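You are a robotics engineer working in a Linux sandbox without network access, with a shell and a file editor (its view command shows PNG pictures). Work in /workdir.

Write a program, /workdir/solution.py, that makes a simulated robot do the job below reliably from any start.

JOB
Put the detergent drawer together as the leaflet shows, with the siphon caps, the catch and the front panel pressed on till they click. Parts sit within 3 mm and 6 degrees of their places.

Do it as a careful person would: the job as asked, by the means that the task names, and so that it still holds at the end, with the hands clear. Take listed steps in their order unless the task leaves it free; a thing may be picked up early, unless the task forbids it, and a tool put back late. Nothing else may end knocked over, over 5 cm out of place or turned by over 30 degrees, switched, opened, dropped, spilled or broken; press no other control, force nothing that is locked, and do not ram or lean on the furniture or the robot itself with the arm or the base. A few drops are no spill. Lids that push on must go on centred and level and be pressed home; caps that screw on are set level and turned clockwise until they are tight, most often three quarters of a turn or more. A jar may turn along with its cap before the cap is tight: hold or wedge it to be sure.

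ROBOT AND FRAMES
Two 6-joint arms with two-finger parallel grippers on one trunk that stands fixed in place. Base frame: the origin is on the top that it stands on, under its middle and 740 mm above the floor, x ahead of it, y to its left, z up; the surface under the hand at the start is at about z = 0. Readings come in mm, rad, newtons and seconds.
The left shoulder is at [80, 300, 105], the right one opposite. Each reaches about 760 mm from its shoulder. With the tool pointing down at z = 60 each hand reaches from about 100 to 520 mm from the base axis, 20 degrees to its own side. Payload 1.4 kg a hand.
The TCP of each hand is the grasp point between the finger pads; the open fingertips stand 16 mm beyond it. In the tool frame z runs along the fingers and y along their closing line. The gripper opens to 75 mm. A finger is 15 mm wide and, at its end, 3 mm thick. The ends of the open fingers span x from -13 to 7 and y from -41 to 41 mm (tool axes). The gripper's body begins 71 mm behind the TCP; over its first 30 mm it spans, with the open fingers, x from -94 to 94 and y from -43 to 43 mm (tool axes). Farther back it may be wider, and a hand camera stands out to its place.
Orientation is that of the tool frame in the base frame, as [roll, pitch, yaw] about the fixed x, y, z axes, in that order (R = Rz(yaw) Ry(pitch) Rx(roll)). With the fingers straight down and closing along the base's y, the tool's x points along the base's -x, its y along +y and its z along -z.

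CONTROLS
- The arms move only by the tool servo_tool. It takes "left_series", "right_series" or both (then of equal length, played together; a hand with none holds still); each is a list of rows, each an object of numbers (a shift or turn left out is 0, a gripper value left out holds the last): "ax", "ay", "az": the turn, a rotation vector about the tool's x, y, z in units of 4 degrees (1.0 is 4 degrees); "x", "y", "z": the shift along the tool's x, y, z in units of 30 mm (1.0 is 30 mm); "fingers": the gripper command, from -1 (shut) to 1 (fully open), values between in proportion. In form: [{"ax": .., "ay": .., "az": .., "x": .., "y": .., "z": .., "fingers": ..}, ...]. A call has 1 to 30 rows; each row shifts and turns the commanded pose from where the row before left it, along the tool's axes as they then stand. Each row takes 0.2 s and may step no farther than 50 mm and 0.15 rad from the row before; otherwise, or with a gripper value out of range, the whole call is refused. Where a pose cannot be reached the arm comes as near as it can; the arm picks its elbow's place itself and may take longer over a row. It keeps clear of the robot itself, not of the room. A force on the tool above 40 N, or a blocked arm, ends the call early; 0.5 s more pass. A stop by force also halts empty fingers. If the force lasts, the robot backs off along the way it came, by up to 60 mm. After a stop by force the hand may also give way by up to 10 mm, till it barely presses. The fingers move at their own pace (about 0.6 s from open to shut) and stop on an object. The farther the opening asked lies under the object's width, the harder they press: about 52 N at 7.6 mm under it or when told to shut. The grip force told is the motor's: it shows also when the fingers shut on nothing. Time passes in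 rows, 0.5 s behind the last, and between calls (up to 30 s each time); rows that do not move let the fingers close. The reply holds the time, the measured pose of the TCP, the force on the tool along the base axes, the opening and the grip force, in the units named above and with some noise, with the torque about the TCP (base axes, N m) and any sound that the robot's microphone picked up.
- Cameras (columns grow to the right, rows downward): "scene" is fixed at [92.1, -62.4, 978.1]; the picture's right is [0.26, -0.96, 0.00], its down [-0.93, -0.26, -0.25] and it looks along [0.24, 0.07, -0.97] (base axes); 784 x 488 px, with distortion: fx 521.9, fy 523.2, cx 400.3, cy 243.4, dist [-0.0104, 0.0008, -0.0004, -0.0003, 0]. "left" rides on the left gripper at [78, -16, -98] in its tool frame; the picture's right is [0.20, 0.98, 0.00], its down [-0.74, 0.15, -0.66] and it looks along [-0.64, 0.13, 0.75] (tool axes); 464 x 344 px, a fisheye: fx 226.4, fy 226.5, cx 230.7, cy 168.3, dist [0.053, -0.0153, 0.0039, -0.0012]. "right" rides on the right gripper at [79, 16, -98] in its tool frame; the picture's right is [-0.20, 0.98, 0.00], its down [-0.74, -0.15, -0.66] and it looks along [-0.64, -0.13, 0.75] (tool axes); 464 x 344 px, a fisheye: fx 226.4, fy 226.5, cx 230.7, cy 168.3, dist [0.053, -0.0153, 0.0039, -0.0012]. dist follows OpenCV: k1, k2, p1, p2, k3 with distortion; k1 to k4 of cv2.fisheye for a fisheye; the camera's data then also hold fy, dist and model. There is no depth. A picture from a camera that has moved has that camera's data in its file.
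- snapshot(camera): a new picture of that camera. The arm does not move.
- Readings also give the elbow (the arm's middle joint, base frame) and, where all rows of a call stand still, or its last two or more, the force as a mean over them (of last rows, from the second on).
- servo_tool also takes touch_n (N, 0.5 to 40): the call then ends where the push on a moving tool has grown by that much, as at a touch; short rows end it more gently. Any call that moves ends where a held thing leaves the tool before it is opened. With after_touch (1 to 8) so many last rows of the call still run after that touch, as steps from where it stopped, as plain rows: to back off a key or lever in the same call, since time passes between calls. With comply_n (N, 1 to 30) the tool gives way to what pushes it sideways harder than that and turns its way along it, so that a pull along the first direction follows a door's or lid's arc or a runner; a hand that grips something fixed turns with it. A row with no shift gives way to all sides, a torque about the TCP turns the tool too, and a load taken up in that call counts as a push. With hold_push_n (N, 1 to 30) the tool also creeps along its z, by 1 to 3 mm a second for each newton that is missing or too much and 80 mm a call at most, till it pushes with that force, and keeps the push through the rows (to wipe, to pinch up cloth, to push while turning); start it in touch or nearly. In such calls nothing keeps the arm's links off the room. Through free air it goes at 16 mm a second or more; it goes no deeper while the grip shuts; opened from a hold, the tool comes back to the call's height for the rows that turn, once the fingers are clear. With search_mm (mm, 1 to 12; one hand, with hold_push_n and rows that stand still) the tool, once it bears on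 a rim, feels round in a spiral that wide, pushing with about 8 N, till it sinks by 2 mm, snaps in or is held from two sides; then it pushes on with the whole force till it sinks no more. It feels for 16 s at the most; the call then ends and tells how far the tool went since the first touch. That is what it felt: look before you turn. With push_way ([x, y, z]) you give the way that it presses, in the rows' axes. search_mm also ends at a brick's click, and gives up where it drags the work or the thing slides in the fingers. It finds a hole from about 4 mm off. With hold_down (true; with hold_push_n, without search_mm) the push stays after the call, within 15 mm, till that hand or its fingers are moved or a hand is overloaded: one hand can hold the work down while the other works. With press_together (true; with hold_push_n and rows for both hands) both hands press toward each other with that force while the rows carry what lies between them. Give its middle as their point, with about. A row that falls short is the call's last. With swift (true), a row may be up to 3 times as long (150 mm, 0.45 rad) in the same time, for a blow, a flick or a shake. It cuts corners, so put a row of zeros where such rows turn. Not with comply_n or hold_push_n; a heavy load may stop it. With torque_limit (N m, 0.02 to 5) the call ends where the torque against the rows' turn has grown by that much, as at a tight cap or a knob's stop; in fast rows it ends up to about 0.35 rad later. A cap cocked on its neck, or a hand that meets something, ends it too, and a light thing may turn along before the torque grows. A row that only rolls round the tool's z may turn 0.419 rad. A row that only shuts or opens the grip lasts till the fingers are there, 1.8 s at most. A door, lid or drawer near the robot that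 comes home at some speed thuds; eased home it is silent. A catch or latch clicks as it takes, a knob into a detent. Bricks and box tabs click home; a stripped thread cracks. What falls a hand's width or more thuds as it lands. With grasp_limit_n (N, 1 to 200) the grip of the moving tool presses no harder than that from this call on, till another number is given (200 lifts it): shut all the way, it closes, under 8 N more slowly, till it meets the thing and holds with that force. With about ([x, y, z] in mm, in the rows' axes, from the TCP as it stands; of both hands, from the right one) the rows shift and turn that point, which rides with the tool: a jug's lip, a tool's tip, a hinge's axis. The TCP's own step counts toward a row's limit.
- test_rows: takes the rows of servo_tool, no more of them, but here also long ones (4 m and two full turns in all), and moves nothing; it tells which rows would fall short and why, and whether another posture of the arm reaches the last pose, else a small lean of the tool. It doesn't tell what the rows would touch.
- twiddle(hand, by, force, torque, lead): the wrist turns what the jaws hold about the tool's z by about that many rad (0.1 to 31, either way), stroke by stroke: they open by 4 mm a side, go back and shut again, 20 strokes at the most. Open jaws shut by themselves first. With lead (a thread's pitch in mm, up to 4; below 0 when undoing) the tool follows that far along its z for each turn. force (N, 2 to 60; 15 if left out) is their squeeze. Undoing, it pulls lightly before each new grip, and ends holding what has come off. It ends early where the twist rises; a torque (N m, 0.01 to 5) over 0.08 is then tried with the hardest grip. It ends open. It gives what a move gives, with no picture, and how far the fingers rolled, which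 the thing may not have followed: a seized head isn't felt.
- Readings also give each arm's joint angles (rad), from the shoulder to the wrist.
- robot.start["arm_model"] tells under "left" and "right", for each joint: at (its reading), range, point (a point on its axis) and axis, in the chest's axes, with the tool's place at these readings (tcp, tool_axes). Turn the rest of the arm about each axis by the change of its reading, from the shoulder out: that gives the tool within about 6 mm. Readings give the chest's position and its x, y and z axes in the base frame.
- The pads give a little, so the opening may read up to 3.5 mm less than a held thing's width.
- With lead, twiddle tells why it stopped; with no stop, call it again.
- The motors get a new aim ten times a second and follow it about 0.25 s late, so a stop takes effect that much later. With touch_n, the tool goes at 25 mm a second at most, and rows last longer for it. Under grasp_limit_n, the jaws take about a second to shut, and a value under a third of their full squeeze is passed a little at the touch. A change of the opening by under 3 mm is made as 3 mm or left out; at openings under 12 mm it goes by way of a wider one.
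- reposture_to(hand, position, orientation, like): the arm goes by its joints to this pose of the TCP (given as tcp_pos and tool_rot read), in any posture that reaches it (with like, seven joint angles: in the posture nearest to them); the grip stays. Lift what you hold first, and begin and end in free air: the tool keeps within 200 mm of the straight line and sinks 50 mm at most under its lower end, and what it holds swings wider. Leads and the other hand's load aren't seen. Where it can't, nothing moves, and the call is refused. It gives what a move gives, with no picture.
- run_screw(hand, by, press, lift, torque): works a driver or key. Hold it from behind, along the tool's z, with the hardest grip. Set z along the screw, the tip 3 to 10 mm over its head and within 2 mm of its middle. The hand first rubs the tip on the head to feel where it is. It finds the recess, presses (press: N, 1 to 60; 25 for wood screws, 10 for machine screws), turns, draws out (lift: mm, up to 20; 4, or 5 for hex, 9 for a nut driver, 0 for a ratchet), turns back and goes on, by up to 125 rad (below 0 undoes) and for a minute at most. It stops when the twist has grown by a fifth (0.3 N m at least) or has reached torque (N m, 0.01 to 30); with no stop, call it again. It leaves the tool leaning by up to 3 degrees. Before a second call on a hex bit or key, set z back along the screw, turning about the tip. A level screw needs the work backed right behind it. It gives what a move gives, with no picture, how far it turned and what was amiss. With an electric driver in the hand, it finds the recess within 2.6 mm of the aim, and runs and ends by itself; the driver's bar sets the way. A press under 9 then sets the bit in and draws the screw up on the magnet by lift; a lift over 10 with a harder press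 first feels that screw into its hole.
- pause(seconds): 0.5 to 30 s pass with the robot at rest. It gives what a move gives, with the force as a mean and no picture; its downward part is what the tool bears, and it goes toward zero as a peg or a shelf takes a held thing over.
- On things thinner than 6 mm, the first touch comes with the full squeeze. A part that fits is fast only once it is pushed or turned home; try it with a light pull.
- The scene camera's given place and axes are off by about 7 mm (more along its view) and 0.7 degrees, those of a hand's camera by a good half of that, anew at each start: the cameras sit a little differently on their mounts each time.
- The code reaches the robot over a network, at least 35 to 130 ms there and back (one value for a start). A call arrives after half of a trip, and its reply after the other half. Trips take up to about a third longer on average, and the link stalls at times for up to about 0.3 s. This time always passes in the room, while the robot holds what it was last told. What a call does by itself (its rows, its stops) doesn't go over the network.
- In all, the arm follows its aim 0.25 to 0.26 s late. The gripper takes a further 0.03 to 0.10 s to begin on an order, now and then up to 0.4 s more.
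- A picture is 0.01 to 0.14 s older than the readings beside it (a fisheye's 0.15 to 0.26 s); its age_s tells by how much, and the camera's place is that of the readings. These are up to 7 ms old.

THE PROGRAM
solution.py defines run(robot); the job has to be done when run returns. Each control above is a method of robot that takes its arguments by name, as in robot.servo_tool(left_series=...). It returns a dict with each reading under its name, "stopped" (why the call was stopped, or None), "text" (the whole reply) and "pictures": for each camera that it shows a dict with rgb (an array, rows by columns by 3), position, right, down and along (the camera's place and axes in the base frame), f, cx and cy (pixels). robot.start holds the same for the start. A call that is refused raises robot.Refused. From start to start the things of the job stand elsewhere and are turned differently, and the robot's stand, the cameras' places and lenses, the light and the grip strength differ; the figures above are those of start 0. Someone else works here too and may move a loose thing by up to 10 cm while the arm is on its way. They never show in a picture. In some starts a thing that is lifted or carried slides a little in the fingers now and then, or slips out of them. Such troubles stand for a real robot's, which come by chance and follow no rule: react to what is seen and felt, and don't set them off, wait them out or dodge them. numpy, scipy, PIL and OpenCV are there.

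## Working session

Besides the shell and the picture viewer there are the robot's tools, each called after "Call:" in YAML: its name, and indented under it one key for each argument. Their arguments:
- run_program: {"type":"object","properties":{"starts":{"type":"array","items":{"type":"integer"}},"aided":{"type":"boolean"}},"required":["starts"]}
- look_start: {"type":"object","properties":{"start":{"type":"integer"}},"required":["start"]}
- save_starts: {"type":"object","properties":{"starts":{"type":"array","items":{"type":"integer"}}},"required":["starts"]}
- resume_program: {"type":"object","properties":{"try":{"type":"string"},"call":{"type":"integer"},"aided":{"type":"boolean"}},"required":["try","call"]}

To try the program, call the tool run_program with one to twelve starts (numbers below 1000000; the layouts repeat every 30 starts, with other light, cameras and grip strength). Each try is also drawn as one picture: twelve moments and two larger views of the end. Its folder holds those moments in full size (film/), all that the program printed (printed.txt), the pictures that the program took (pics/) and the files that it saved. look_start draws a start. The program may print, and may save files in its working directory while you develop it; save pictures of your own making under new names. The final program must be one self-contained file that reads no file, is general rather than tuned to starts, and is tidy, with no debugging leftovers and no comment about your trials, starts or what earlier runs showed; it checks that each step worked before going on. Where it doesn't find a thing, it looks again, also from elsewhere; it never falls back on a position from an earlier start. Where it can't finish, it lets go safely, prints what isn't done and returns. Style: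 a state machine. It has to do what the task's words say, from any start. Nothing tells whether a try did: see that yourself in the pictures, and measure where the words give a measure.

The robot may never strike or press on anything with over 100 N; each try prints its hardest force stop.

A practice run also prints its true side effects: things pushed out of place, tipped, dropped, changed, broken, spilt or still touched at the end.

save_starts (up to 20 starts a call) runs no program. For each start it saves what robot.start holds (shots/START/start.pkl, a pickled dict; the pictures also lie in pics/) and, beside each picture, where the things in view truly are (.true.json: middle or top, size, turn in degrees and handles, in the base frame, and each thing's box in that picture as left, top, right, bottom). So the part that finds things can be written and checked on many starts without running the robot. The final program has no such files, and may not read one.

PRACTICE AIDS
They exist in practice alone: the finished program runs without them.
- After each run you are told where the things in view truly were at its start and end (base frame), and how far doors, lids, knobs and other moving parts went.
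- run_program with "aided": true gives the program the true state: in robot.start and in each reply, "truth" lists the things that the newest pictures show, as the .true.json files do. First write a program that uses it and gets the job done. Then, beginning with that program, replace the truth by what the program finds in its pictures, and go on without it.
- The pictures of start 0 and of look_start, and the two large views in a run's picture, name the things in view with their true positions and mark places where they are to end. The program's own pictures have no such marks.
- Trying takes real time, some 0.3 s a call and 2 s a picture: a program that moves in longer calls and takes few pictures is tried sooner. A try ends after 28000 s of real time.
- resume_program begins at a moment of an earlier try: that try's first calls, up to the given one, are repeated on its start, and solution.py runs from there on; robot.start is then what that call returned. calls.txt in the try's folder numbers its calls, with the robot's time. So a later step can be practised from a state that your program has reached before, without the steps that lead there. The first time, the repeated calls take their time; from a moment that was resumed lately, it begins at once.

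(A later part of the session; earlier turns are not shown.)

```bash
cd /workdir; cat src/d_vision.py
```

```text
# ---------------------------------------------------------------- pictures

DARK = "dark"
BLOOM = 0.26  # pixels by which a lit face seems to overhang its edge


def blur(image, sigma):
    return cv2.GaussianBlur(image, (0, 0), sigma)


def sample(image, uv, how=cv2.INTER_LINEAR):
    """Values of an image at pixel places; zero outside."""
    flat = uv.astype(np.float32).reshape(uv.shape[0], -1, 2)
    if flat.size == 0:
        return np.zeros(uv.shape[:-1] + image.shape[2:])
    return cv2.remap(image, flat, None, how).reshape(uv.shape[:-1] + image.shape[2:])


class View:
    """A picture with its lens, split into brightness and colour."""

    def __init__(self, picture):
        self.rgb = picture["rgb"]
        self.focal = np.array([picture["f"], picture["fy"]])
        self.centre = np.array([picture["cx"], picture["cy"]])
        self.dist = picture["dist"]
        self.fisheye = picture["model"] == "fisheye"
        left, _, right = np.linalg.svd(np.array([picture["right"], picture["down"], picture["along"]]).T)
        self.told = pose(left @ right, picture["position"])
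        image = blur(self.rgb.astype(np.float32), 0.6)
        self.light = image.mean(-1)
        shares = image / np.maximum(self.light, 1)[..., None]
        plain = (self.light > 60) & (self.light < 220) & (np.ptp(shares, axis=-1) < 0.4)
        self.level = np.median(self.light[plain])
        red, green, blue = (image / np.median(shares[plain], axis=0)).transpose(2, 0, 1)
        self.chroma = blur(np.dstack([red - (green + blue) / 2, (green - blue) * 0.866]), 0.5)
        self.strength = np.linalg.norm(self.chroma, axis=-1) / (self.light + 12)
        self.hue = np.arctan2(self.chroma[..., 1], self.chroma[..., 0]) / DEG
        self.usable = np.zeros(self.light.shape, np.uint8)
        self.usable[3:-3, 3:-3] = 1
        if self.fisheye:
            rows, columns = np.indices(self.light.shape)
            self.usable[np.hypot(columns - self.centre[0], rows - self.centre[1]) > 261] = 0
        self.slopes = {}

    def lens(self, slant):
        """Distance from the picture's middle, in focal lengths, of rays at these angles."""
        d = self.dist
        if self.fisheye:
            t = np.minimum(slant * slant, 2.2)
            return slant * (1 + t * (d[0] + t * (d[1] + t * (d[2] + t * d[3]))))
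        radius = np.tan(np.minimum(slant, 1.2))
        t = np.minimum(radius * radius, 2)
        return radius * (1 + t * (d[0] + t * d[1]))

    def project(self, points):
        across = np.hypot(points[..., 0], points[..., 1]) + 1e-9
        scale = self.lens(np.arctan2(across, points[..., 2])) / across
        return points[..., :2] * scale[..., None] * self.focal + self.centre

    def rays(self, uv):
        flat = (uv - self.centre) / self.focal
        radius = np.linalg.norm(flat, axis=-1, keepdims=True) + 1e-9
        slants = np.linspace(0, 1.2, 400)
        slant = np.interp(radius, self.lens(slants), slants)
        return np.concatenate([flat / radius * np.sin(slant), np.cos(slant)], axis=-1)

    def shows(self, uv):
        return sample(self.usable, uv[:, None], cv2.INTER_NEAREST)[:, 0] > 0

    def share(self, colour):
        """For each pixel, from 0 to 1, how surely it has this colour."""
        if colour is None:
            cream = blur((self.chroma.sum(-1) * 0.7 / (self.light + 12)).astype(np.float32), 1) / 0.08
            white = cream + np.log((self.light + 10) / self.level)
            plain = cv2.erode((self.strength < 0.24).astype(np.uint8), np.ones((3, 3), np.uint8))
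            white -= np.percentile(white[self.usable > 0], 35)
            return (np.clip(white * 4 - 0.6, 0, 1) * plain).astype(np.float32)
        hue, strength = colour
        off = np.abs((self.hue - hue + 180) % 360 - 180)
        width = 11 if 15 < hue < 60 else 24
        return (np.clip(self.strength / strength * 3.5 - 1.2, 0, 1) * np.clip((width - off) / 4, 0, 1)).astype(np.float32)

    def signals(self, colour):
        """Two images to find edges in: brightness, and what sets this colour off from the rest."""
        if colour in (None, DARK):
            return np.dstack([self.light, -self.light])
        way = np.array([np.cos(colour[0] * DEG), np.sin(colour[0] * DEG)], np.float32)
        return np.dstack([self.light, self.chroma @ way / colour[1] * 0.6]).astype(np.float32)

    def slope(self, colour, sigma):
        """Gradients of both signals after blurring, against the brightness around."""
        if (colour, sigma) not in self.slopes:
            image = blur(self.signals(colour), sigma)
            gradient = np.stack([cv2.Sobel(image, -1, 1, 0), cv2.Sobel(image, -1, 0, 1)], -1) * sigma / 8
            self.slopes[colour, sigma] = (gradient / (image[..., :1, None] + 20)).reshape(*self.light.shape, 4)
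        return self.slopes[colour, sigma]


class Outline:
    """The edges of a shape that a camera sees, each with the side that should be the brighter one."""

    def __init__(self, view, shape, colour, T, up, screens=()):
        self.view, self.colour = view, colour
        eye = inv(T)[:3, 3]
        ray = unit(eye - shape.point)
        facing_first, facing_second = (shape.first * ray).sum(1) > 0, (shape.second * ray).sum(1) > 0
        crease = facing_first & facing_second
        i = np.flatnonzero((facing_first != facing_second) | (crease & shape.sharp))
        i = i[~shape.hides(eye, shape.point[i] + 0.3 * unit(shape.first[i] + shape.second[i]) + 0.3 * ray[i])]
        self.whole = len(i)
        i = i[view.shows(view.project(apply(T, shape.point[i])))]
        for screen, place, margin in screens:
            local = inv(place)
            i = i[~screen.hides(local[:3, 3], apply(local @ T, shape.point[i]), margin)]
        point, first, second, crease = shape.point[i], shape.first[i], shape.second[i], crease[i]
        grazing = unit(np.cross(shape.along[i], ray[i]))
        outward = np.where(crease[:, None], unit(first + second), grazing * np.sign((grazing * (first + second)).sum(1))[:, None])
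        point = point + shape.rounding[i, None] * (outward - first - second)
        soft = crease & (shape.rounding[i] > 1)
        uv = view.project(apply(T, point))
        along = view.project(apply(T, point + shape.along[i])) - uv
        lit_first = np.where(crease, first @ up > second @ up, facing_first[i])[:, None]
        lit, other = np.where(lit_first, first, second), np.where(lit_first, second, first)
        inward = unit(lit * (lit * other).sum(1)[:, None] - other)
        normal = unit(along)[:, ::-1] * [-1, 1]
        normal *= np.sign(((view.project(apply(T, point + 0.5 * inward)) - uv) * normal).sum(1))[:, None]
        beside = apply(inv(T), view.rays(uv - 1.5 * normal) * 3000)
        rim = ~crease & ~shape.hides(eye, beside)
        top = (lit @ up > 0.7) & ~(crease & (other @ up > 0.7))
        length = np.linalg.norm(along, axis=1)
        keep = length > 0.25 * np.linalg.norm(shape.along[i], axis=1) * view.focal[0] / np.linalg.norm(eye - point, axis=1)
        keep &= rim | (colour != DARK)
        self.channel = (rim & (colour is not None)).astype(int)[keep]
        self.signed = (top | (rim & (colour is not None)))[keep]
        self.point, self.uv, self.normal, self.rim = point[keep], uv[keep], normal[keep], rim[keep]
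        self.weight = np.minimum(length[keep] / 3, 1) * np.where(self.signed, 1, 0.4) * np.where(soft[keep], 0.25, 1)
        self.length = length[keep][self.signed].sum()

    def steps(self, reach):
        """Places and clearness of the steps in the picture across each edge."""
        across = np.arange(-reach - 1, reach + 1.01, 0.5)
        along = self.normal[:, ::-1] * [-1, 1]
        places = (self.uv[:, None, None] + across[:, None, None] * self.normal[:, None, None]
                  + np.array([-1.2, 0, 1.2])[:, None] * along[:, None, None])
        profile = sample(self.view.signals(self.colour), places).mean(2)
        profile = profile[np.arange(len(profile)), :, self.channel] * 120 / self.view.level
        rise = profile[:, 2:] - profile[:, :-2]
        rise = np.where(self.signed[:, None], rise, np.abs(rise))
        before, here, after = rise[:, :-2], rise[:, 1:-1], rise[:, 2:]
        peak = (here >= before) & (here > after) & (here > 2)
        place = across[2:-2] + 0.25 * (before - after) / np.minimum(before - 2 * here + after, -1e-6)
        return np.where(peak, place, 99) + BLOOM * (self.signed & (self.channel == 0))[:, None], np.minimum(here / 10, 1) * peak

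    def slopes(self, T):
        """Pixel places of the edges, and how they move across themselves as the shape is nudged."""
        points = apply(T, self.point)
        uv = self.view.project(points)
        shift = np.stack([((self.view.project(points + 0.1 * T[:3, k]) - uv) * self.normal).sum(1) * 10
                          for k in range(3)], 1)
        return uv, np.c_[shift, np.cross(self.point, shift)]


def search(outline, T, cov, pixels):
    """Random search for the pose whose edges lie best on the picture's, within the covariance."""
    rng = np.random.default_rng(0)
    i = np.flatnonzero(outline.signed)
    i = i[::max(1, len(i) // 150)]
    point = outline.point[i]
    way = np.zeros((len(i), 2, 2))
    way[np.arange(len(i)), outline.channel[i]] = outline.normal[i]
    root = np.linalg.cholesky(cov + 1e-12 * np.eye(6))
    tries = rng.normal(size=(int(np.clip(pixels ** 2 * 12, 200, 3000)), 6)) * 1.2
    tries[0], scale = 0, 1.0
    while True:
        sigma = 3.0 if scale * pixels > 6 else 2.0 if scale * pixels > 2.5 else 1.2
        moves = tries @ root.T
        moved = point @ Rotation.from_rotvec(moves[:, 3:]).as_matrix().transpose(0, 2, 1) + moves[:, None, :3]
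        slope = sample(outline.view.slope(outline.colour, sigma), outline.view.project(apply(T, moved)))
        score = np.tanh((slope * way.reshape(-1, 4)).sum(-1) / 0.06).mean(1) - 0.002 * (tries ** 2).sum(1)
        best = tries[np.argsort(-score)[:24]]
        scale *= 0.6
        if scale * pixels < 0.6:
            return T @ nudge(root @ best[0])
        jolts = rng.normal(size=(240, 6)) * scale * rng.uniform(0.2, 1, (240, 1))
        tries = np.vstack([best, best[rng.integers(len(best), size=240)] + jolts])


class Sighting:
    """A shape's pose in a camera's frame, fitted to the picture from a guess with a covariance."""

    def __init__(self, view, shape, colour, guess, cov, up, screens=()):
        self.pose, self.score, self.length, self.seen = guess, 0.0, 0.0, 0.0
        outline = Outline(view, shape, colour, guess, up, screens)
        if outline.length < 15:
            return
        slopes = outline.slopes(guess)[1]
        pixels = np.sqrt(((slopes @ cov) * slopes).sum(1).mean())
        T = search(outline, guess, cov, pixels) if pixels > 1.2 else guess
        prior = np.linalg.inv(cov + spread(0.01, 0.01))
        for reach in (3.5, 2.5, 2.0):
            outline = Outline(view, shape, colour, T, up, screens)
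            if outline.length < 15:
                return
            places, clear = outline.steps(reach)
            rows = np.arange(len(places))
            for sigma in reach * np.array([0.6, 0.4, 0.3, 0.3]):
                uv, slopes = outline.slopes(T)
                gaps = places - ((uv - outline.uv) * outline.normal).sum(1)[:, None]
                likeness = clear * np.exp(-0.5 * (gaps / sigma) ** 2)
                pick = likeness.argmax(1)
                gap, match = gaps[rows, pick], likeness[rows, pick]
                weighted = slopes.T * match * outline.weight / sigma ** 2
                self.information = weighted @ slopes
                move = np.linalg.solve(self.information + prior, weighted @ gap - prior @ offset(inv(guess) @ T))
                self.pull = weighted @ gap - self.information @ move
                T = T @ nudge(move)
        self.pose, self.outline, self.gap, self.match, self.slopes = T, outline, gap, match, slopes
        self.length, self.seen = outline.length, len(outline.point) / outline.whole
        self.score = np.average(match[outline.signed], weights=outline.weight[outline.signed])


def silhouette(view, kind, T):
    """The pixels that a thing covers, as a mask and the place of the mask's corner."""
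    outlines = [view.project(apply(T, points)) for points in kind.lumps]
    corner = np.floor(np.vstack(outlines).min(0)).astype(int) - 8
    size = np.ceil(np.vstack(outlines).max(0)).astype(int) + 8 - corner
    mask = np.zeros(size[::-1], np.uint8)
    for outline in outlines:
        cv2.fillConvexPoly(mask, cv2.convexHull(((outline - corner) * 16).astype(np.int32)), 1, shift=4)
    return mask, corner


def window(image, corner, shape):
    """Part of an image; zero outside."""
    shift = np.float32([[1, 0, -corner[0]], [0, 1, -corner[1]]])
    return cv2.warpAffine(image, shift, (int(shape[1]), int(shape[0])), flags=cv2.INTER_NEAREST)


def contrast(view, kind, T, share, free, reach):
    """How much better a thing's silhouette has its colour than the ring round it, at the best shift in pixels."""
    mask, corner = silhouette(view, kind, T)
    ring = cv2.dilate(mask, np.ones((9, 9), np.uint8)) - cv2.dilate(mask, np.ones((3, 3), np.uint8))
    shape = np.add(mask.shape, 2 * reach)
    share, free = window(share, corner - reach, shape), window(free, corner - reach, shape)
    means = []
    for part in (mask.astype(np.float32), ring.astype(np.float32)):
        count = cv2.matchTemplate(free, part, cv2.TM_CCORR)
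        means.append((cv2.matchTemplate(share * free, part, cv2.TM_CCORR) / (count + 5), count / (part.sum() + 1)))
    (inside, shown), (outside, _) = means
    score = (inside - outside) * np.minimum(shown / kind.enough, 1)
    best = np.unravel_index(score.argmax(), score.shape)
    return score[best], np.array(best[::-1]) - reach


def ribbing(view, T):
    """How clearly the catch's ribs show if it has this pose, as lines on its top or as teeth on its outline.

    Above 1 is clear; zero if they can't be told from there.
    """
    ray = unit(inv(T)[:3, 3] - [0, 0, 27])
    if abs(ray[0]) > 0.85:
        lines, channel, clear = grid([9 * np.sign(ray[0])], np.linspace(25.5, 30, 10)), 1, 0.015
    elif ray[2] > 0.4:
        lines, channel, clear = grid(np.linspace(-7, 7, 20), [27.6]), 0, 0.01
    else:
        return 0
    y = np.linspace(-12, 12, 49)
    values = sample(view.signals(ORANGE), view.project(apply(T, [[(x, along, z) for along in y] for x, z in lines])))
    taper = np.cos(y / 13 * np.pi / 2)
    trends = np.linalg.qr(taper[:, None] * np.vander(y, 4))[0]
    beat = taper * np.exp(2j * np.pi * y / RIB_PITCH)
    beat = taper * (beat - trends @ (trends.T @ beat)) * 2 / (taper @ taper)
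    return abs(values[..., channel].mean(0) @ beat) / (values[..., 0].mean() + 1) / clear
```

```bash
cd /workdir; cat src/f_belief.py
```

```text
# ---------------------------------------------------------------- what is where

STATES = 126
DRIFT = 0.005  # rad by which a joint's reading is off, beyond its steady error
LINKS = [Shape([drum(0, 36, length, 36)], 50) for length in (UPPER_ARM, 252, WRIST)]


class Belief:
    """One Kalman filter over the arms' reading errors and the poses of the cameras and the things."""

    def __init__(self):
        self.cov = np.zeros((STATES, STATES))
        self.members, self.used = [], 0

    def join(self, member, count):
        self.members.append(member)
        self.used += count
        return slice(self.used - count, self.used)

    def transform(self, rows, slopes):
        """Replaces some states by sums of all."""
        self.cov[rows] = slopes @ self.cov
        self.cov[:, rows] = self.cov @ slopes.T

    def update(self, slopes, information, pull):
        """Takes in a measurement of slopes @ state, given as its information and information times residual."""
        gain = self.cov @ slopes.T @ np.linalg.inv(np.eye(len(slopes)) + information @ slopes @ self.cov @ slopes.T)
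        step = gain @ pull
        self.cov -= gain @ information @ slopes @ self.cov
        self.cov = (self.cov + self.cov.T) / 2
        for member in self.members:
            member.correct(step[member.rows])


class Frame:
    """An uncertain pose within another frame."""

    def __init__(self, belief, parent, place, cov):
        self.belief, self.rows = belief, belief.join(self, 6)
        self.put(parent, place, cov)

    def put(self, parent, place, cov):
        self.parent, self.pose = parent, place
        self.belief.cov[self.rows] = self.belief.cov[:, self.rows] = 0
        self.loosen(cov)

    def move_to(self, parent):
        """Hands the frame over to another parent, where it is."""
        self.pose, slopes = self.within(parent) if parent else (self.world(), self.motion())
        self.parent = parent
        self.belief.transform(self.rows, slopes)

    def loosen(self, cov):
        self.belief.cov[self.rows, self.rows] += cov

    def correct(self, step):
        self.pose = self.pose @ nudge(step)

    def world(self):
        return self.parent.world() @ self.pose if self.parent else self.pose

    def motion(self):
        """How the frame moves, in its own axes, with the filter's states."""
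        slopes = adjoint(inv(self.pose)) @ self.parent.motion() if self.parent else np.zeros((6, STATES))
        slopes[:, self.rows] += np.eye(6)
        return slopes

    def within(self, other):
        """The pose in another frame, and how that moves with the states."""
        T = inv(other.world()) @ self.world()
        return T, self.motion() - adjoint(inv(T)) @ other.motion()


class Arm(Drive):
    """An arm whose true joint angles are its readings plus a steady and a drifting error."""

    def __init__(self, robot, hand, belief):
        self.belief, self.rows = belief, belief.join(self, 12)
        self.errors, self.q, self.shunned = np.zeros(12), None, []
        belief.cov[self.rows, self.rows] = np.diag(np.r_[[0.03] * 6, [DRIFT] * 6] ** 2)
        self.tool = Frame(belief, self, np.eye(4), spread(1.5, 0.4))
        self.camera = Frame(belief, self.tool, drawn_mount(hand), spread(4, 0.4))
        super().__init__(robot, hand)

    def take(self, reply):
        before = self.q
        super().take(reply)
        if before is not None:
            kept = np.exp(-np.linalg.norm(self.q - before) / 1.5 - 0.03)
            rows = slice(self.rows.start + 6, self.rows.stop)
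            self.errors[6:] *= kept
            self.belief.cov[rows] *= kept
            self.belief.cov[:, rows] *= kept
            self.belief.cov[rows, rows] += np.eye(6) * DRIFT ** 2 * (1 - kept ** 2)

    def correct(self, step):
        self.errors += step

    def error(self):
        return self.errors[:6] + self.errors[6:]

    def world(self):
        return forward(self.hand, self.q + self.error())

    def motion(self):
        slopes = np.zeros((6, STATES))
        slopes[:, self.rows] = np.tile(jacobian(self.hand, self.q + self.error()), 2)
        return slopes

    def joints_for(self, T):
        """The readings at which the tool truly has these poses."""
        return inverse(self.hand, T @ inv(self.tool.pose)) - self.error()

    def tool_at(self, q):
        return forward(self.hand, q + self.error()) @ self.tool.pose

    def run_up(self, T):
        """Joint steps over which the tool comes down to this pose, each long enough to take up the gears' slack."""
        q = self.joints_for(T)
        for height in (8, 12, 16, 20):
            down = (self.joints_for(shifted(T, -4 * EZ)) - q) * height / 4
            steps = np.where(down < 0, -1, 1) * np.maximum(np.abs(down), RUN_UP)
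            if self.tool_at(q - steps)[2, 3] > T[2, 3] + 6:
                break
        return steps

    def screens(self, margin):
        """The arm's shapes, with their poses and margins, as they hide things from a camera."""
        places = chain(self.hand, self.q + self.error())[1]
        links = [pose(Rotation.align_vectors([unit(b - a)], [EZ])[0].as_matrix(), a) for a, b in zip(places, places[1:])]
        return [(gripper(round(self.width)), self.tool.world(), margin)] + [(s, T, 4) for s, T in zip(LINKS, links)]


class Thing(Frame):
    """A part, or something else on the table. Its parent is what it stands in or is held by."""

    def __init__(self, belief, name, kind):
        super().__init__(belief, None, np.eye(4), 0)
        self.name, self.kind = name, kind
        self.known = self.fitted = self.handled = self.oriented = False
        self.score = self.look = 0

    def middle(self):
        return apply(self.world(), self.kind.shape.middle)

    def lay(self, place, mm, degrees):
        """Takes it to rest on the table at this pose."""
        self.put(None, place, on_table(place, self.kind, mm, degrees))
        self.known, self.oriented = True, self.kind is not CATCH

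    def turn_over(self, S):
        """Describes it anew after a turn that leaves it the same."""
        slopes = np.zeros((6, STATES))
        slopes[:, self.rows] = adjoint(inv(S))
        self.pose = self.pose @ S
        self.belief.transform(self.rows, slopes)

    def rides_on(self, other):
        return self.parent is other or isinstance(self.parent, Thing) and self.parent.rides_on(other)

    def held(self):
        return self.parent is not None and not isinstance(self.parent, Thing)

    def unsettle(self, mm, degrees):
        """Allows that it has slid: in the fingers, in its seat or on the table."""
        if self.held():
            A = adjoint(inv(self.pose) @ pose(None, PAD))
            self.loosen(A @ spread(mm * np.array([1, 0.1, 1]), degrees * np.array([0.3, 1, 0.3])) @ A.T)
        else:
            self.loosen(spread(mm, degrees) if self.parent else on_table(self.world(), self.kind, mm, degrees, 0))

    def pinch(self, arm, grasp):
        """Takes it into the fingers, which centre it and turn it to their faces."""
        self.move_to(arm.tool)
        point, normal = apply(grasp, PAD), self.pose[:3, :3] @ grasp[:3, 1]
        squared = pose(Rotation.align_vectors([EY], [normal])[0].as_matrix() @ self.pose[:3, :3])
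        self.pose = shifted(squared, apply(self.pose, point) * [1, 0, 1] - apply(squared, point))
        A = adjoint(inv(self.pose) @ pose(None, PAD))
        slopes = np.zeros((6, STATES))
        slopes[:, self.rows] = A @ np.diag([1, 0, 1, 0, 1, 0]) @ np.linalg.inv(A)
        self.belief.transform(self.rows, slopes)
        self.loosen(A @ spread([0.7, 0.4, 0.7], [1, 1.5, 1]) @ A.T)
        self.handled, self.fitted, arm.clicked = True, False, False


def on_table(T, kind, mm, degrees, uneven=1):
    """Covariance of a pose that may slide and turn on the table."""
    A = adjoint(inv(T) @ pose(None, apply(T, kind.shape.middle)))
    return A @ spread([mm, mm, 0.2 * uneven], [0.1 * uneven, 0.1 * uneven, degrees]) @ A.T


def apart(kind, a, b):
    """How far the corners of a thing lie apart at two poses, at its best turn."""
    return min(np.linalg.norm(apply(a @ S, kind.surface) - apply(b, kind.surface), axis=1).max() for S in kind.turns)


def nearest_rest(kind, T, rests):
    """Of some ways to rest on the table, the one nearest to a pose."""
    return max(rests, key=lambda rest: max(rest[2, :3] @ (T @ S)[2, :3] for S in kind.turns))


def nearest_turn(kind, T, wanted):
    """The turn that leaves a thing the same and brings its pose nearest to the wanted one."""
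    return max(kind.turns, key=lambda S: np.trace((T @ S)[:3, :3].T @ wanted[:3, :3]))


def levelled(kind, T, rest):
    """The pose on the table nearest to this one in which a thing rests like that."""
    rest = max((rest @ S for S in kind.turns), key=lambda turned: turned[2, :3] @ T[2, :3])
    M = T[:3, :3] @ rest[:3, :3].T
    flat = pose(turn(np.arctan2(M[1, 0] - M[0, 1], M[0, 0] + M[1, 1]) * EZ)) @ rest
    return shifted(flat, (apply(T, kind.shape.middle) - apply(flat, kind.shape.middle)) * [1, 1, 0])


def passing(kind):
    """The share of its edges that a thing has to match."""
    return 0.45 if kind in (DRAWER, STAND) else 0.5


class World:
    """The things on the table, found and followed in the cameras' pictures."""

    def __init__(self, robot):
        self.robot, self.belief = robot, Belief()
        self.arms = [Arm(robot, hand, self.belief) for hand in HANDS]
        self.overhead = Frame(self.belief, None, View(robot.start["pictures"]["scene"]).told, spread(8, 0.7))
        kinds = {"drawer": DRAWER, "leaflet": LEAFLET, "panel": PANEL, "softener cup": SOFTENER, "bleach cup": BLEACH,
                 "basket": BASKET, "catch": CATCH, "stand": STAND, "gate": GATE, "first cap": CAP, "second cap": CAP}
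        self.things = {name: Thing(self.belief, name, kind) for name, kind in kinds.items()}
        self.drawer, self.stand, self.gate = (self.things[name] for name in ("drawer", "stand", "gate"))
        self.gate.put(self.stand, SLOT, spread([3, 1, 0.3], [3, 0.3, 1]))
        self.gate.oriented = True
        self.looks = 0
        for arm in self.arms:
            self.view = View(robot.start["pictures"][arm.hand])
            self.see_fingers(arm)

    def known(self, but=None):
        return [t for t in self.things.values() if t.known and t is not but]

    def other(self, arm):
        return self.arms[arm is self.arms[0]]

    def load(self, arm):
        """Points on what an arm holds, in the tool's frame."""
        return next((apply(t.pose, t.kind.surface) for t in self.things.values() if t.parent is arm.tool), None)

    def look(self, arm=None, only=None):
        """Takes a picture and brings the belief up to date, on all things or only on the drawer and these."""
        name = arm.hand if arm else "scene"
        self.view = View(self.robot.snapshot(camera=name)["pictures"][name])
        self.camera = arm.camera if arm else self.overhead
        self.looks += 1
        things = [t for t in self.things.values() if t is not self.drawer and (only is None or t in only)]
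        eye = self.camera.world()[:3, 3]
        order = sorted(things, key=lambda t: np.linalg.norm(t.middle() - eye) / t.kind.shape.radius * (1 + 9 * (t.kind is LEAFLET)))
        if not (self.drawer.known and self.follow(self.drawer)):
            self.seek(self.drawer)
        missed = [t for t in order if t.known and not self.follow(t)]
        for thing in things:
            lost = not thing.known or thing in missed and not self.follow(thing)
            if lost and not thing.fitted and not thing.held() and self.steady():
                self.seek(thing)

    def seen(self, thing):
        return thing.known and thing.look == self.looks

    def steady(self):
        """Whether the camera's pose beside the drawer is known well."""
        slopes = self.camera.within(self.drawer)[1][3:]
        return self.drawer.known and np.trace(slopes @ self.belief.cov @ slopes.T) < (2.5 * DEG) ** 2

    def screens(self, thing, place):
        """All that may hide a thing at this pose: shapes, their poses and margins."""
        shapes = [s for arm in self.arms for s in arm.screens(0.3 if thing.parent is arm.tool else 1.5)]
        for other in self.things.values():
            if other.rides_on(thing):
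                shapes.append((other.kind.shape, place @ inv(thing.world()) @ other.world(), 0.3))
            elif other.known and other is not thing:
                shapes.append((other.kind.shape, other.world(), 0.3 if thing.rides_on(other) else 0.8))
        return shapes

    def sight(self, thing, T, cov):
        camera = self.camera.world()
        up = (camera @ T)[2, :3] if thing.kind is not LEAFLET else unit([0, -0.88, 0.47])
        screens = [(shape, inv(camera) @ place, margin) for shape, place, margin in self.screens(thing, camera @ T)]
        return Sighting(self.view, thing.kind.shape, thing.kind.colour, T, cov, up, screens)

    def fuse(self, sighting, frame, camera, shape):
        """Takes a sighting into the filter, allowing for errors that all its edges share."""
        T, slopes = frame.within(camera)
        mm = 0.001 * np.linalg.norm(apply(T, shape.middle)) * (1 + shape.rounding.max())
        A = adjoint(pose(None, shape.middle))
        damping = np.linalg.inv(np.eye(6) + sighting.information @ A @ spread(mm, mm / shape.levers / DEG) @ A.T)
        information = damping @ sighting.information
        pull = damping @ (sighting.pull + sighting.information @ offset(inv(T) @ sighting.pose))
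        if shape is CAP.shape:
            information[5] = information[:, 5] = pull[5] = 0
        expected = information + information @ slopes @ self.belief.cov @ slopes.T @ information
        self.surprise = pull @ np.linalg.solve(expected + 1e-6 * np.diag(np.diag(expected)) + 1e-9 * np.eye(6), pull)
        if isinstance(frame, Thing) and self.surprise > 30:
            frame.unsettle(3, 100 / shape.radius)
        self.belief.update(slopes, information, pull)

    def see_fingers(self, arm):
        T, slopes = arm.tool.within(arm.camera)
        shape = finger_ends(OPEN + 1.3)
        sighting = Sighting(self.view, shape, DARK, T, slopes @ self.belief.cov @ slopes.T + spread(0.3, 0.01), -EZ)
        if sighting.score > 0.4:
            self.fuse(sighting, arm.tool, arm.camera, shape)

    def follow(self, thing):
        """Fits a thing near where it is thought to be; false if the picture should show it there but doesn't."""
        T, slopes = thing.within(self.camera)
        shape = thing.kind.shape
        distance = np.linalg.norm(apply(T, shape.middle))
        if self.seen(thing) or shape.radius / distance * self.view.focal[0] < 7:
            return True
        cov = slopes @ self.belief.cov @ slopes.T
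        if thing is not self.drawer and not thing.held() and not self.steady():
            return True
        sighting = self.sight(thing, T, cov * 1.5 + spread(0.2, 0.2))
        if sighting.length < 40 or sighting.seen < 0.2:
            return True
        if sighting.score < 0.6 and (thing.parent or thing.handled):
            sighting = max(sighting, self.sight(thing, T, cov + spread(3, 5)), key=lambda s: s.score)
        thing.score = sighting.score
        if sighting.score > passing(thing.kind):
            self.fuse(sighting, thing, self.camera, shape)
            thing.look = self.looks
        return self.seen(thing) or sighting.seen < 0.4

    def uncovered(self, thing):
        """The pixels in which a thing may be sought: not the robot's, the leaflet's, or those of its like."""
        view, camera = self.view, self.camera.world()
        uv = np.stack(np.meshgrid(*[np.arange(1.5, n, 4) for n in view.light.shape[::-1]]), -1)
        rays = view.rays(uv).reshape(-1, 3) @ camera[:3, :3].T
        ends = camera[:3, 3] + rays * (camera[2, 3] / np.maximum(-rays[:, 2], 0.05))[:, None]
        free = np.ones(len(ends), bool)
        covers = [s for arm in self.arms for s in arm.screens(3)]
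        covers += [(t.kind.shape.hull, t.world(), 8 if t.kind is LEAFLET else 3) for t in self.known(thing)
                   if (t.kind.colour == thing.kind.colour or t.kind is LEAFLET) and not t.rides_on(thing)]
        for shape, T, margin in covers:
            free &= ~shape.hides(apply(inv(T), camera[:3, 3]), apply(inv(T), ends), margin)
        free = cv2.resize(free.reshape(uv.shape[:2]).astype(np.float32), view.light.shape[::-1]) > 0.5
        if thing.kind.colour in (BROWN, None):
            free &= cv2.dilate(view.share(BLUE), np.ones((3, 3), np.uint8)) < 0.5
        return (free * view.usable).astype(np.float32)

    def ground(self, uv, height):
        """Where the rays through pixels meet a level."""
        camera = self.camera.world()
        rays = self.view.rays(uv) @ camera[:3, :3].T
        return camera[:3, 3] + rays * ((camera[2, 3] - height) / np.maximum(-rays[..., 2], 0.05))[..., None]

    def seeds(self, kind, share):
        """Places on the table where the picture has much of a colour."""
        if kind is LEAFLET:
            return np.array(grid(range(430, 680, 60), range(-420, 321, 60), [0]), float)
        rows, columns = np.nonzero(cv2.erode((share > 0.5).astype(np.uint8), np.ones((3, 3), np.uint8)))
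        places = self.ground(np.c_[columns, rows], kind.shape.middle[2]) * [1, 1, 0]
        front, side = (560, 560) if kind is DRAWER else (680, 760)
        places = places[(places[:, 0] > -20) & (places[:, 0] < front) & (np.abs(places[:, 1]) < side)]
        seeds = []
        while len(places) > 8 and len(seeds) < 12:
            near = np.linalg.norm(places[::len(places) // 100 + 1, None, :2] - places[:, :2], axis=2) < kind.shape.radius * 0.8
            seeds.append(places[near[near.sum(1).argmax()]].mean(0))
            places = places[np.linalg.norm(places - seeds[-1], axis=1) > kind.shape.radius * 0.8]
        return np.array(seeds)

    def guesses(self, thing, share, free):
        """Poses on the table at which a thing's silhouette suits the picture, the best first, each with its rest."""
        kind, view, back = thing.kind, self.view, inv(self.camera.world())
        found = []
        rests = kind.rests if thing.handled else kind.rests[:2 if kind in (PANEL, CATCH, CAP) else 1]
        for seed, rest in itertools.product(self.seeds(kind, share * free), rests):
            upright = abs(rest[2, 2]) > 0.9
            period = 15 if kind is CAP and upright else 180 if upright and len(kind.turns) > 1 else 360
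            for yaw in (-97, -90, -83) if kind is LEAFLET else range(0, period, 15):
                T = pose(about(EZ, yaw), seed) @ rest
                middle = apply(T, kind.shape.middle)
                local = apply(back, middle)
                size = kind.shape.radius / np.linalg.norm(local) * view.focal[0]
                if 7 < size < 260 and local[2] > 0.3 * np.linalg.norm(local):
                    score, shift = contrast(view, kind, back @ T, share, free, int(min(size * 0.6, 14 if kind is LEAFLET else 40)))
                    if score > 0.3:
                        found.append((score, shifted(T, self.ground(view.project(local) + shift, middle[2]) - middle), rest))
        best = []
        for score, T, rest in sorted(found, key=lambda f: -f[0])[:60]:
            same = (other_rest is rest and apart(kind, T, other) < 0.6 * kind.shape.radius for _, other, other_rest in best)
            if len(best) < 8 and (not best or score > 0.7 * best[0][0]) and not any(same):
                best.append((score, T, rest))
        return best

    def seek(self, thing):
        """Looks for a thing anywhere in the picture."""
        kind, camera = thing.kind, self.camera
        if thing.parent is self.stand and not thing.handled:
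            thing.known = self.stand.known
            return thing.known and self.follow(thing)
        if kind is CAP and not (self.gate.known or self.gate.handled):
            return
        share, free = self.view.share(kind.colour), self.uncovered(thing)
        results = []
        for score, T, rest in self.guesses(thing, share, free):
            guess = inv(camera.world()) @ T
            slopes = adjoint(inv(guess)) @ camera.motion()
            loose = on_table(T, kind, 20, 4) if kind is LEAFLET else on_table(T, kind, 2 + 0.05 * kind.shape.radius, 6)
            sighting = self.sight(thing, guess, loose + slopes @ self.belief.cov @ slopes.T * (0.05 if self.steady() else 0.5))
            score = contrast(self.view, kind, sighting.pose, share, free, 0)[0]
            if sighting.score > passing(kind) and sighting.seen > 0.5 and score > (0.3 if kind in (DRAWER, LEAFLET) else 0.55):
                results.append((sighting.score + score, rest, sighting))
                if kind is DRAWER and sighting.score > 0.7:
                    break
        if results:
            _, rest, sighting = max(results, key=lambda r: r[0])
            before = thing.world()
            thing.lay(levelled(kind, camera.world() @ sighting.pose, rest), 60, 20)
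            self.fuse(sighting, thing, camera, kind.shape)
            thing.turn_over(nearest_turn(kind, thing.world(), before))
            thing.score, thing.look = sighting.score, self.looks
        elif thing.known and kind not in (DRAWER, LEAFLET):
            thing.known = contrast(self.view, kind, thing.within(camera)[0], share, free, 3)[0] > 0.25
```

```bash
cd /workdir; cat src/g_plan.py
```

```text
# ---------------------------------------------------------------- planning

TALLEST = 72.0
FIXTURES = Shape([drum(0, 58, 40, 58), drum(0, 32, 900, 32)]
                 + [s for y in (-300, 300) for s in (box(10, 110, y - 50, y + 50, 0, 140), box(20, 100, y - 105, y + 105, 0, 12))], 500)
AROUND_LEAFLET = Shape([Solid([(x, y, z) for x in (-222, 222) for y, z in ((-8, 0), (136, 272), (150, 272), (200, 0))])], 500)
ANY_LEAFLET = Shape([Solid([(x, y, z) for y in (-560, 520) for x, z in ((440, 0), (580, 270), (820, 270), (820, 0))])], 500)


class Room:
    """Height map of all that stands on the table, and the place that the other arm takes."""

    CORNER, SIZE = np.array([-260, -920]), np.array([1200, 1840])

    def __init__(self, world, without=None):
        self.world, self.maps = world, {}
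        self.heights = np.zeros(self.SIZE, np.uint16)
        shapes = [(FIXTURES, np.eye(4))] + [(ANY_LEAFLET, np.eye(4))] * (not world.things["leaflet"].known)
        shapes += [(AROUND_LEAFLET if t.kind is LEAFLET else t.kind.shape, t.world()) for t in world.known(without) if not t.held()]
        for shape, T in shapes:
            for solid in shape.solids:
                self.add(solid, T)

    def add(self, solid, T):
        corners = apply(T, solid.corners)[:, :2] - self.CORNER
        low, high = (np.clip(c, 0, self.SIZE).astype(int) for c in (corners.min(0) - 1, corners.max(0) + 2))
        x, y = (np.arange(low[k], high[k], dtype=np.float32) + self.CORNER[k] + 0.5 for k in range(2))
        top, bottom = np.full((len(x), len(y)), 999, np.float32), np.full((len(x), len(y)), -99, np.float32)
        for a, b, c, d in (solid.planes @ inv(T)).astype(np.float32):
            level = (0.3 - d - a * x[:, None] - b * y) / (c if abs(c) > 1e-4 else 1e-4)
            top, bottom = (np.minimum(top, level), bottom) if c > -1e-4 else (top, np.maximum(bottom, level))
        patch = self.heights[low[0]:high[0], low[1]:high[1]]
        patch[:] = np.maximum(patch, np.where(top > bottom, top, 0).clip(0, 999))

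    def gap(self, points, radius, floor=0):
        """For each set of points, its least height above all that is within the radius."""
        cell = 1 if radius < 8 else 4
        if radius not in self.maps:
            heights = self.heights if cell == 1 else cv2.dilate(self.heights, np.ones((4, 4), np.uint8), anchor=(0, 0))[::4, ::4]
            size = 2 * (radius // cell) + 1
            self.maps[radius] = cv2.dilate(heights, cv2.getStructuringElement(cv2.MORPH_ELLIPSE, (size, size)))
        index = np.clip((points[..., :2] - self.CORNER) // cell, 0, self.SIZE // cell - 1).astype(int)
        return (points[..., 2] - np.maximum(self.maps[radius][index[..., 0], index[..., 1]], floor)).min(-1)

    def near_gap(self, arm, q, width, load=None):
        """Above zero where postures leave the few mm that slow and watched moves need."""
        T = arm.tool_at(q)
        gaps = [self.gap(apply_each(T, tip_points(width)), 2) - 1.8, self.gap(apply_each(T, body_points(arm.hand, width)), 8) - 6,
                self.gap(arm_balls(arm.hand, q + arm.error())[..., 3:, :], 48) - BALL - 4]
        return np.min(gaps + ([] if load is None else [self.gap(apply_each(T, load), 2) - 1]), axis=0)

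    def far_gap(self, arm, q, width, load=None):
        """Above zero where postures leave room for brisk moves, even if loose things have been shifted."""
        points = np.vstack([tip_points(width)[::4], body_points(arm.hand, width)] + ([] if load is None else [load]))
        return np.minimum(self.gap(apply_each(arm.tool_at(q), points), 20, TALLEST) - 14,
                          self.gap(arm_balls(arm.hand, q + arm.error())[..., 3:, :], 60, TALLEST) - BALL - 14)

    def clear_of_robot(self, arm, q, margin=40):
        """Whether postures keep the hand off its own arm, and the arm off the other one."""
        hand, balls = self.cloud(arm, q)
        clear = np.linalg.norm(hand[:, ::3, None] - balls[:, None, :9], axis=-1).min((1, 2)) > BALL + 12
        clear &= own_gap(arm.hand, q) > -2
        clear &= ((chain(arm.hand, q)[1][3] - foot(arm.hand)) * rolls(2, -SIDE[arm.hand] * q[:, 0])[..., 0]).sum(1) > 50
        other = self.world.other(arm)
        for points, radius in zip(self.cloud(other, other.q[None]), (5, BALL)):
            tree = cKDTree(points[0])
            clear &= np.minimum(tree.query(hand[:, ::3])[0].min(1), tree.query(balls)[0].min(1) - BALL) > radius + margin
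        return clear

    def cloud(self, arm, q):
        points = [tip_points(OPEN)[::12], body_points(arm.hand, OPEN)] + [p for p in [self.world.load(arm)] if p is not None]
        return apply_each(arm.tool_at(q), np.vstack(points)), arm_balls(arm.hand, q + arm.error())


@functools.lru_cache(None)
def grasps(kind):
    """The ways to grip a kind of thing: tool poses in its frame, widths, and what speaks against each."""
    pad = np.array([(x, 0, z) for x, z in grid(np.arange(-19.5, 6, 1.5), np.arange(-7.25, 16, 1.5)) if x > -19 + 0.85 * z])
    found = []
    for axis, width, points, handicap in kind.pinches:
        closing = np.eye(3)[axis]
        hand = np.vstack([tip_points(round(width + 2)), body_points("left", round(width + 2)), body_points("right", 0)[-30:]])
        for point, side, angle in grid(points, (1, -1) if len(kind.turns) == 1 else (1,), range(0, 360, 15)):
            along = about(closing, angle) @ -EZ
            R = np.array([np.cross(side * closing, along), side * closing, along]).T
            G = pose(R, point - R @ PAD)
            touched = [pad[kind.shape.distance(apply(G, pad + s * (width / 2 - 1.2) * EY)) < 0] for s in (-1, 1)]
            area = min(len(t) for t in touched) * 1.5 ** 2
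            gap = min(kind.shape.distance(apply(G, hand)).min(), gripper(round(width + 2)).distance(apply(inv(G), kind.shape.point)).min())
            if area > 25 and gap > 0.3:
                aside = np.linalg.norm((apply(G, np.vstack(touched).mean(0)) - kind.shape.middle)[:2] * (1 - closing[:2]))
                found.append((G, round(width), handicap + 80 / min(area, 250) + 0.05 * min(aside, 40)))
    return tuple(np.array(column) for column in zip(*found))


def catches(kind, grasp, opening, up, margin):
    """Whether the open hand would catch on a thing on its way straight up from a grasp, or down to it."""
    return gripper(int(opening)).hides(-1e4 * up @ grasp[:3, :3], apply(inv(grasp), kind.shape.point[::2]), margin).any()


class Station:
    """A place where an arm takes or leaves a thing, coming straight down by the stroke."""

    def __init__(self, arm, grasp, width, cost, place, stroke):
        self.arm, self.grasp, self.width, self.place, self.stroke, self.cost = arm, grasp, width, place, stroke, cost


def station_costs(room, arm, tools, widths, strokes):
    """What speaks against each tool pose as the lower end of a stroke; endless if it can't be done."""
    cost = np.full(len(tools), np.inf)
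    i = np.flatnonzero(tools[:, 2, 2] < -0.15)
    low = arm.joints_for(tools[i])
    high = arm.joints_for(tools[i] + np.multiply.outer(strokes[i], pose(None, EZ) - np.eye(4)))
    slack = np.minimum(leeway(low), leeway(high))
    reached = (slack > 0.04) & (np.abs(high - low).max(1) < 1)
    i, low, high, slack = i[reached], low[reached], high[reached], slack[reached]
    for width in np.unique(widths[i]):
        k = np.flatnonzero(widths[i] == width)
        k = k[room.near_gap(arm, low[k], width + 8) > 0]
        own = np.minimum(own_gap(arm.hand, low[k]), own_gap(arm.hand, high[k]))
        k, own = k[own > 0], own[own > 0]
        T = tools[i[k]]
        tips = [room.gap(apply_each(T, tip_points(w)), r) for w, r in ((width + 8, 2), (min(width + 14, OPEN), 4))]
        body = room.gap(apply_each(T, body_points(arm.hand, width + 8)), 16)
        view = T[:, 2, :3] @ arm.camera.pose[:3, 2]
        cost[i[k]] = (2 * (1 + T[:, 2, 2]) + (1 + view) + 25 * np.maximum(0.25 - slack[k], 0) ** 2 * 2 + 2 * np.maximum(0.9 - low[k, 2], 0)
                      + 0.3 * np.clip(4.5 - tips[0], 0, 3) + 0.1 * np.clip(3 - tips[1], 0, 5) + 0.08 * np.clip(16 - body, 0, 10)
                      + 0.06 * np.maximum(20 - own, 0) + 3 * np.maximum(low[k, 2] - 2.4, 0)
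                      + sum(3 * np.exp(-((low[k] - q) ** 2).sum(1) / 0.3 ** 2) for q in arm.shunned))
    return cost


def over_turns(room, arm, kind, places, poses, widths, stroke=None):
    """For places and grasps: the least cost among the thing's turns, the pose that has it, and the strokes."""
    turned = np.asarray(places)[:, None] @ np.array(kind.turns)
    tools = turned[:, None] @ poses[None, :, None]
    top = apply_each(turned[:, 0], kind.shape.hull.corners)[..., 2].max(-1)[:, None, None]
    lowest = apply_each(tools, FINGER_END[:2])[..., 2].min(-1)
    lowest = np.minimum(lowest - top, room.gap(apply_each(tools, tip_points(30)[::16]), 12))
    strokes = np.maximum(9 - lowest, 20) if stroke is None else np.full(tools.shape[:3], stroke)
    costs = station_costs(room, arm, tools.reshape(-1, 4, 4), np.broadcast_to(widths[:, None], strokes.shape).ravel(), strokes.ravel())
    costs, ups = costs.reshape(strokes.shape), turned[..., 2, :3].round(2)
    for up in np.unique(ups.reshape(-1, 3), axis=0):
        facing = (ups == up).all(-1)
        for k in np.flatnonzero((np.isfinite(costs) & facing[:, None]).any((0, 2))):
            if catches(kind, poses[k], widths[k] + 8, up, 1.5):
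                costs[:, k][facing] += np.inf if catches(kind, poses[k], widths[k] + 8, up, 0.2) else 0.5
    best = costs.argmin(2)
    return costs.min(2), turned[np.arange(len(turned))[:, None], best], np.take_along_axis(strokes, best[..., None], 2)[..., 0]


def off_the_table(kind, rest):
    """Zero for the grasps that can be had when a thing rests on the table like this, else endless."""
    poses, widths, _ = grasps(kind)
    turned = rest @ np.array(kind.turns)
    tools = turned[None] @ poses[:, None]
    lowest = np.minimum(apply_each(tools, tip_points(8))[..., 2].min(-1) - 2, apply_each(tools, body_points("left", 8))[..., 2].min(-1) - 6)
    above = (lowest > 0) & (tools[..., 2, 2] < -0.3)
    free = [any(not catches(kind, G, width + 8, T[2, :3], 0.2) for T in turned[i]) for G, width, i in zip(poses, widths, above)]
    return np.where(free, 0, np.inf)


def best_of_each_way(costs, poses):
    """The cheapest grasp of each direction."""
    order = np.argsort(costs)[:np.isfinite(costs).sum()]
    return order[np.unique(poses[order, :3, :3].round(2).reshape(-1, 9) + 0.0, axis=0, return_index=True)[1]]


def free_places(room, thing, rest, home, rng):
    """Some poses in which a thing can be set down well apart from all others, with the detours to them."""
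    kind = thing.kind
    period = 360 // len(kind.turns) if rest[2, 2] > 0.9 else 360
    turned = np.array([pose(about(EZ, yaw)) @ rest for yaw in range(0, period, 15)])
    places = np.vstack([pose(None, (x, y, 0)) @ turned for x, y in grid(range(180, 461, 40), range(-520, 521, 40))])
    places = places[room.gap(apply_each(places, kind.surface), 32) > -0.5]
    detours = sum(np.linalg.norm(places[:, :2, 3] - end[:2], axis=1) for end in (thing.middle(), home[:3, 3]))
    near = np.argsort(detours + 800 * rng.random(len(places)))[:40 if period == 15 else 200]
    return places[near], detours[near]


def plan_move(world, thing, home, stroke, rng):
    """A station to take a thing at, one to leave it at, and whether that is its home or a place for a new grip."""
    kind, room = thing.kind, Room(world, thing)
    poses, widths, flaws = grasps(kind)
    takes = [over_turns(room, arm, kind, [thing.world()], poses, widths, stroke if thing.parent else None) for arm in world.arms]
    fits = [over_turns(room, arm, kind, [home], poses, widths, stroke) for arm in world.arms]
    take, fit = (np.array([result[0][0] for result in results]) for results in (takes, fits))
    onward, stop = 1.5 * (fit + flaws), np.full(take.shape, -1)
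    if (take + onward).min() > 7 and kind is not GATE:
        rests = kind.rests[:1]
        if thing.world()[2, 2] < 0.9:
            rests.append(nearest_rest(kind, thing.world(), kind.rests))
        places, detours = (np.concatenate(c) for c in zip(*[free_places(room, thing, rest, home, rng) for rest in rests]))
        bare = [off_the_table(kind, rest) for rest in rests]
        roles = [*take, *(take + bare[0]), *(fit + bare[0]), bare[0] + bare[-1]]
        chosen = np.unique(np.concatenate([best_of_each_way(role + flaws, poses) for role in roles]))
        leaves = [over_turns(room, arm, kind, places, poses[chosen], widths[chosen]) for arm in world.arms]
        between = np.array([result[0] for result in leaves])
        for _ in range(2):
            from_place = (between + onward[:, None, chosen]).min((0, 2)) + 2 + detours / 1000
            via = between + flaws[chosen] + from_place[:, None]
            stop[:, chosen] = np.where(via.min(1) < onward[:, chosen], via.argmin(1), stop[:, chosen])
            onward[:, chosen] = np.minimum(via.min(1), onward[:, chosen])
    a, k = np.unravel_index((take + onward).argmin(), take.shape)
    if not np.isfinite(take[a, k] + onward[a, k]):
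        return None
    last = stop[a, k] < 0
    ends = [(takes[a], (0, k)), (fits[a], (0, k)) if last else (leaves[a], (stop[a, k], np.searchsorted(chosen, k)))]
    return [Station(world.arms[a], poses[k], widths[k], *(column[i] for column in result)) for result, i in ends] + [last]


def plan_set_down(world, arm, thing, width, rng):
    """A station at which an arm can stand or lay what it holds on the table."""
    kind, room, grasp = thing.kind, Room(world), inv(thing.pose)
    rests = [np.eye(4), nearest_rest(kind, thing.world(), kind.rests)]
    places, detours = (np.concatenate(c) for c in zip(*[free_places(room, thing, rest, thing.world(), rng) for rest in rests]))
    costs, turned, strokes = (column[:, 0] for column in over_turns(room, arm, kind, places, grasp[None], np.array([width])))
    i = (costs + detours / 500).argmin()
    return Station(arm, grasp, width, costs[i], turned[i], strokes[i]) if np.isfinite(costs[i]) else None


def raised(q, angle):
    return q - angle * np.eye(6)[1]


def ladder(room, arm, T, width):
    """Postures that lead up from a tool pose, straight as far as the arm can, until there is room for brisk moves."""
    steps, straight = [arm.joints_for(T)], True
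    for height in (4, *range(12, 150, 12)):
        q = arm.joints_for(shifted(T, height * EZ))
        straight = straight and leeway(q) > 0.04
        steps.append(q if straight else raised(steps[-1], 0.03))
        if room.far_gap(arm, steps[-1], width, room.world.load(arm)) > 0:
            break
    return steps


def route(room, arm, goal, width, rng):
    """Joint angles that lead from the arm's posture to the goal, or None."""
    load, start = room.world.load(arm), arm.q
    ends = arm.tool_at(np.array([start, goal]))[:, :3, 3]
    allowed = min(room.near_gap(arm, np.array([start, goal]), width, load).min() - 1, 0)

    def free(a, b):
        q = np.linspace(a, b, int(np.abs(b - a) @ [25, 25, 20, 14, 10, 7]) + 3)[1:]
        close = np.linalg.norm(arm.tool_at(q)[:, None, :2, 3] - ends[:, :2], axis=2).min(1) < 35
        gaps = np.where(close, room.near_gap(arm, q, width, load) - allowed, room.far_gap(arm, q, width, load))
        return (gaps > 0).all() and room.clear_of_robot(arm, q, 40 * (not close.all())).all()

    lifts = [[raised(end, a) for a in (0, 0.1, 0.2, 0.35, 0.55) if leeway(raised(end, a)) > 0.02] for end in (start, goal)]
    ups, downs = ([q for q in lifted if free(end, q)] or [end] for lifted, end in zip(lifts, (start, goal)))
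    for a, b in sorted(grid(ups, downs), key=lambda pair: -pair[0][1] - pair[1][1]):
        if free(a, b):
            return [a, b, goal]
    a, b = ups[-1], downs[-1]
    for i in range(60):
        share = rng.uniform(0.2, 1, 6) * [0, 1, 1, 1, 1, 0.5]
        first, second = (np.clip(q + share * (PARKED - q) + rng.normal(size=6) * i / 200, LOWEST + 0.1, HIGHEST - 0.1) for q in (a, b))
        if free(a, first) and free(first, second) and free(second, b):
            return [a, first, second, b, goal]
    return None


def viewpoints(room, arm, points, distances, rng, judge):
    """Postures from which an arm's camera sees these points, the best first; judge rates the ways of looking."""
    count, target = 5000, points.mean(0)
    rays = unit(rng.normal(size=(count, 3)))
    rays[:, 2] = -np.abs(rays[:, 2])
    distance = rng.uniform(*distances, count)
    across = unit(np.cross(rays, rng.normal(size=(count, 3))))
    aside = Rotation.from_euler("xy", np.c_[rng.uniform(-26, -16, count), rng.uniform(-22, 22, count)], degrees=True)
    cameras = np.tile(np.eye(4), (count, 1, 1))
    cameras[:, :3, :3] = np.stack([across, np.cross(rays, across), rays], -1) @ aside.as_matrix()
    cameras[:, :3, 3] = target - rays * distance[:, None]
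    q = arm.joints_for(cameras @ inv(arm.camera.pose))
    costs = judge(rays) + distance / 200 + 0.1 * np.abs(q - arm.q).max(1)
    i = np.flatnonzero(leeway(q) > 0.15)
    i = i[room.far_gap(arm, q[i], OPEN) > 0]
    i = i[np.argsort(costs[i])][:150]
    i = i[room.clear_of_robot(arm, q[i], 70)][:30]
    screens = room.world.other(arm).screens(3) + [(t.kind.shape, t.world(), -0.3) for t in room.world.known()]
    for k in i:
        hidden = np.any([shape.hides(apply(inv(T), cameras[k, :3, 3]), apply(inv(T), points), margin)
                         for shape, T, margin in screens], axis=0)
        costs[k] += 5 * hidden.mean()
    return [(costs[k], q[k]) for k in i[np.argsort(costs[i])][:4]]
```

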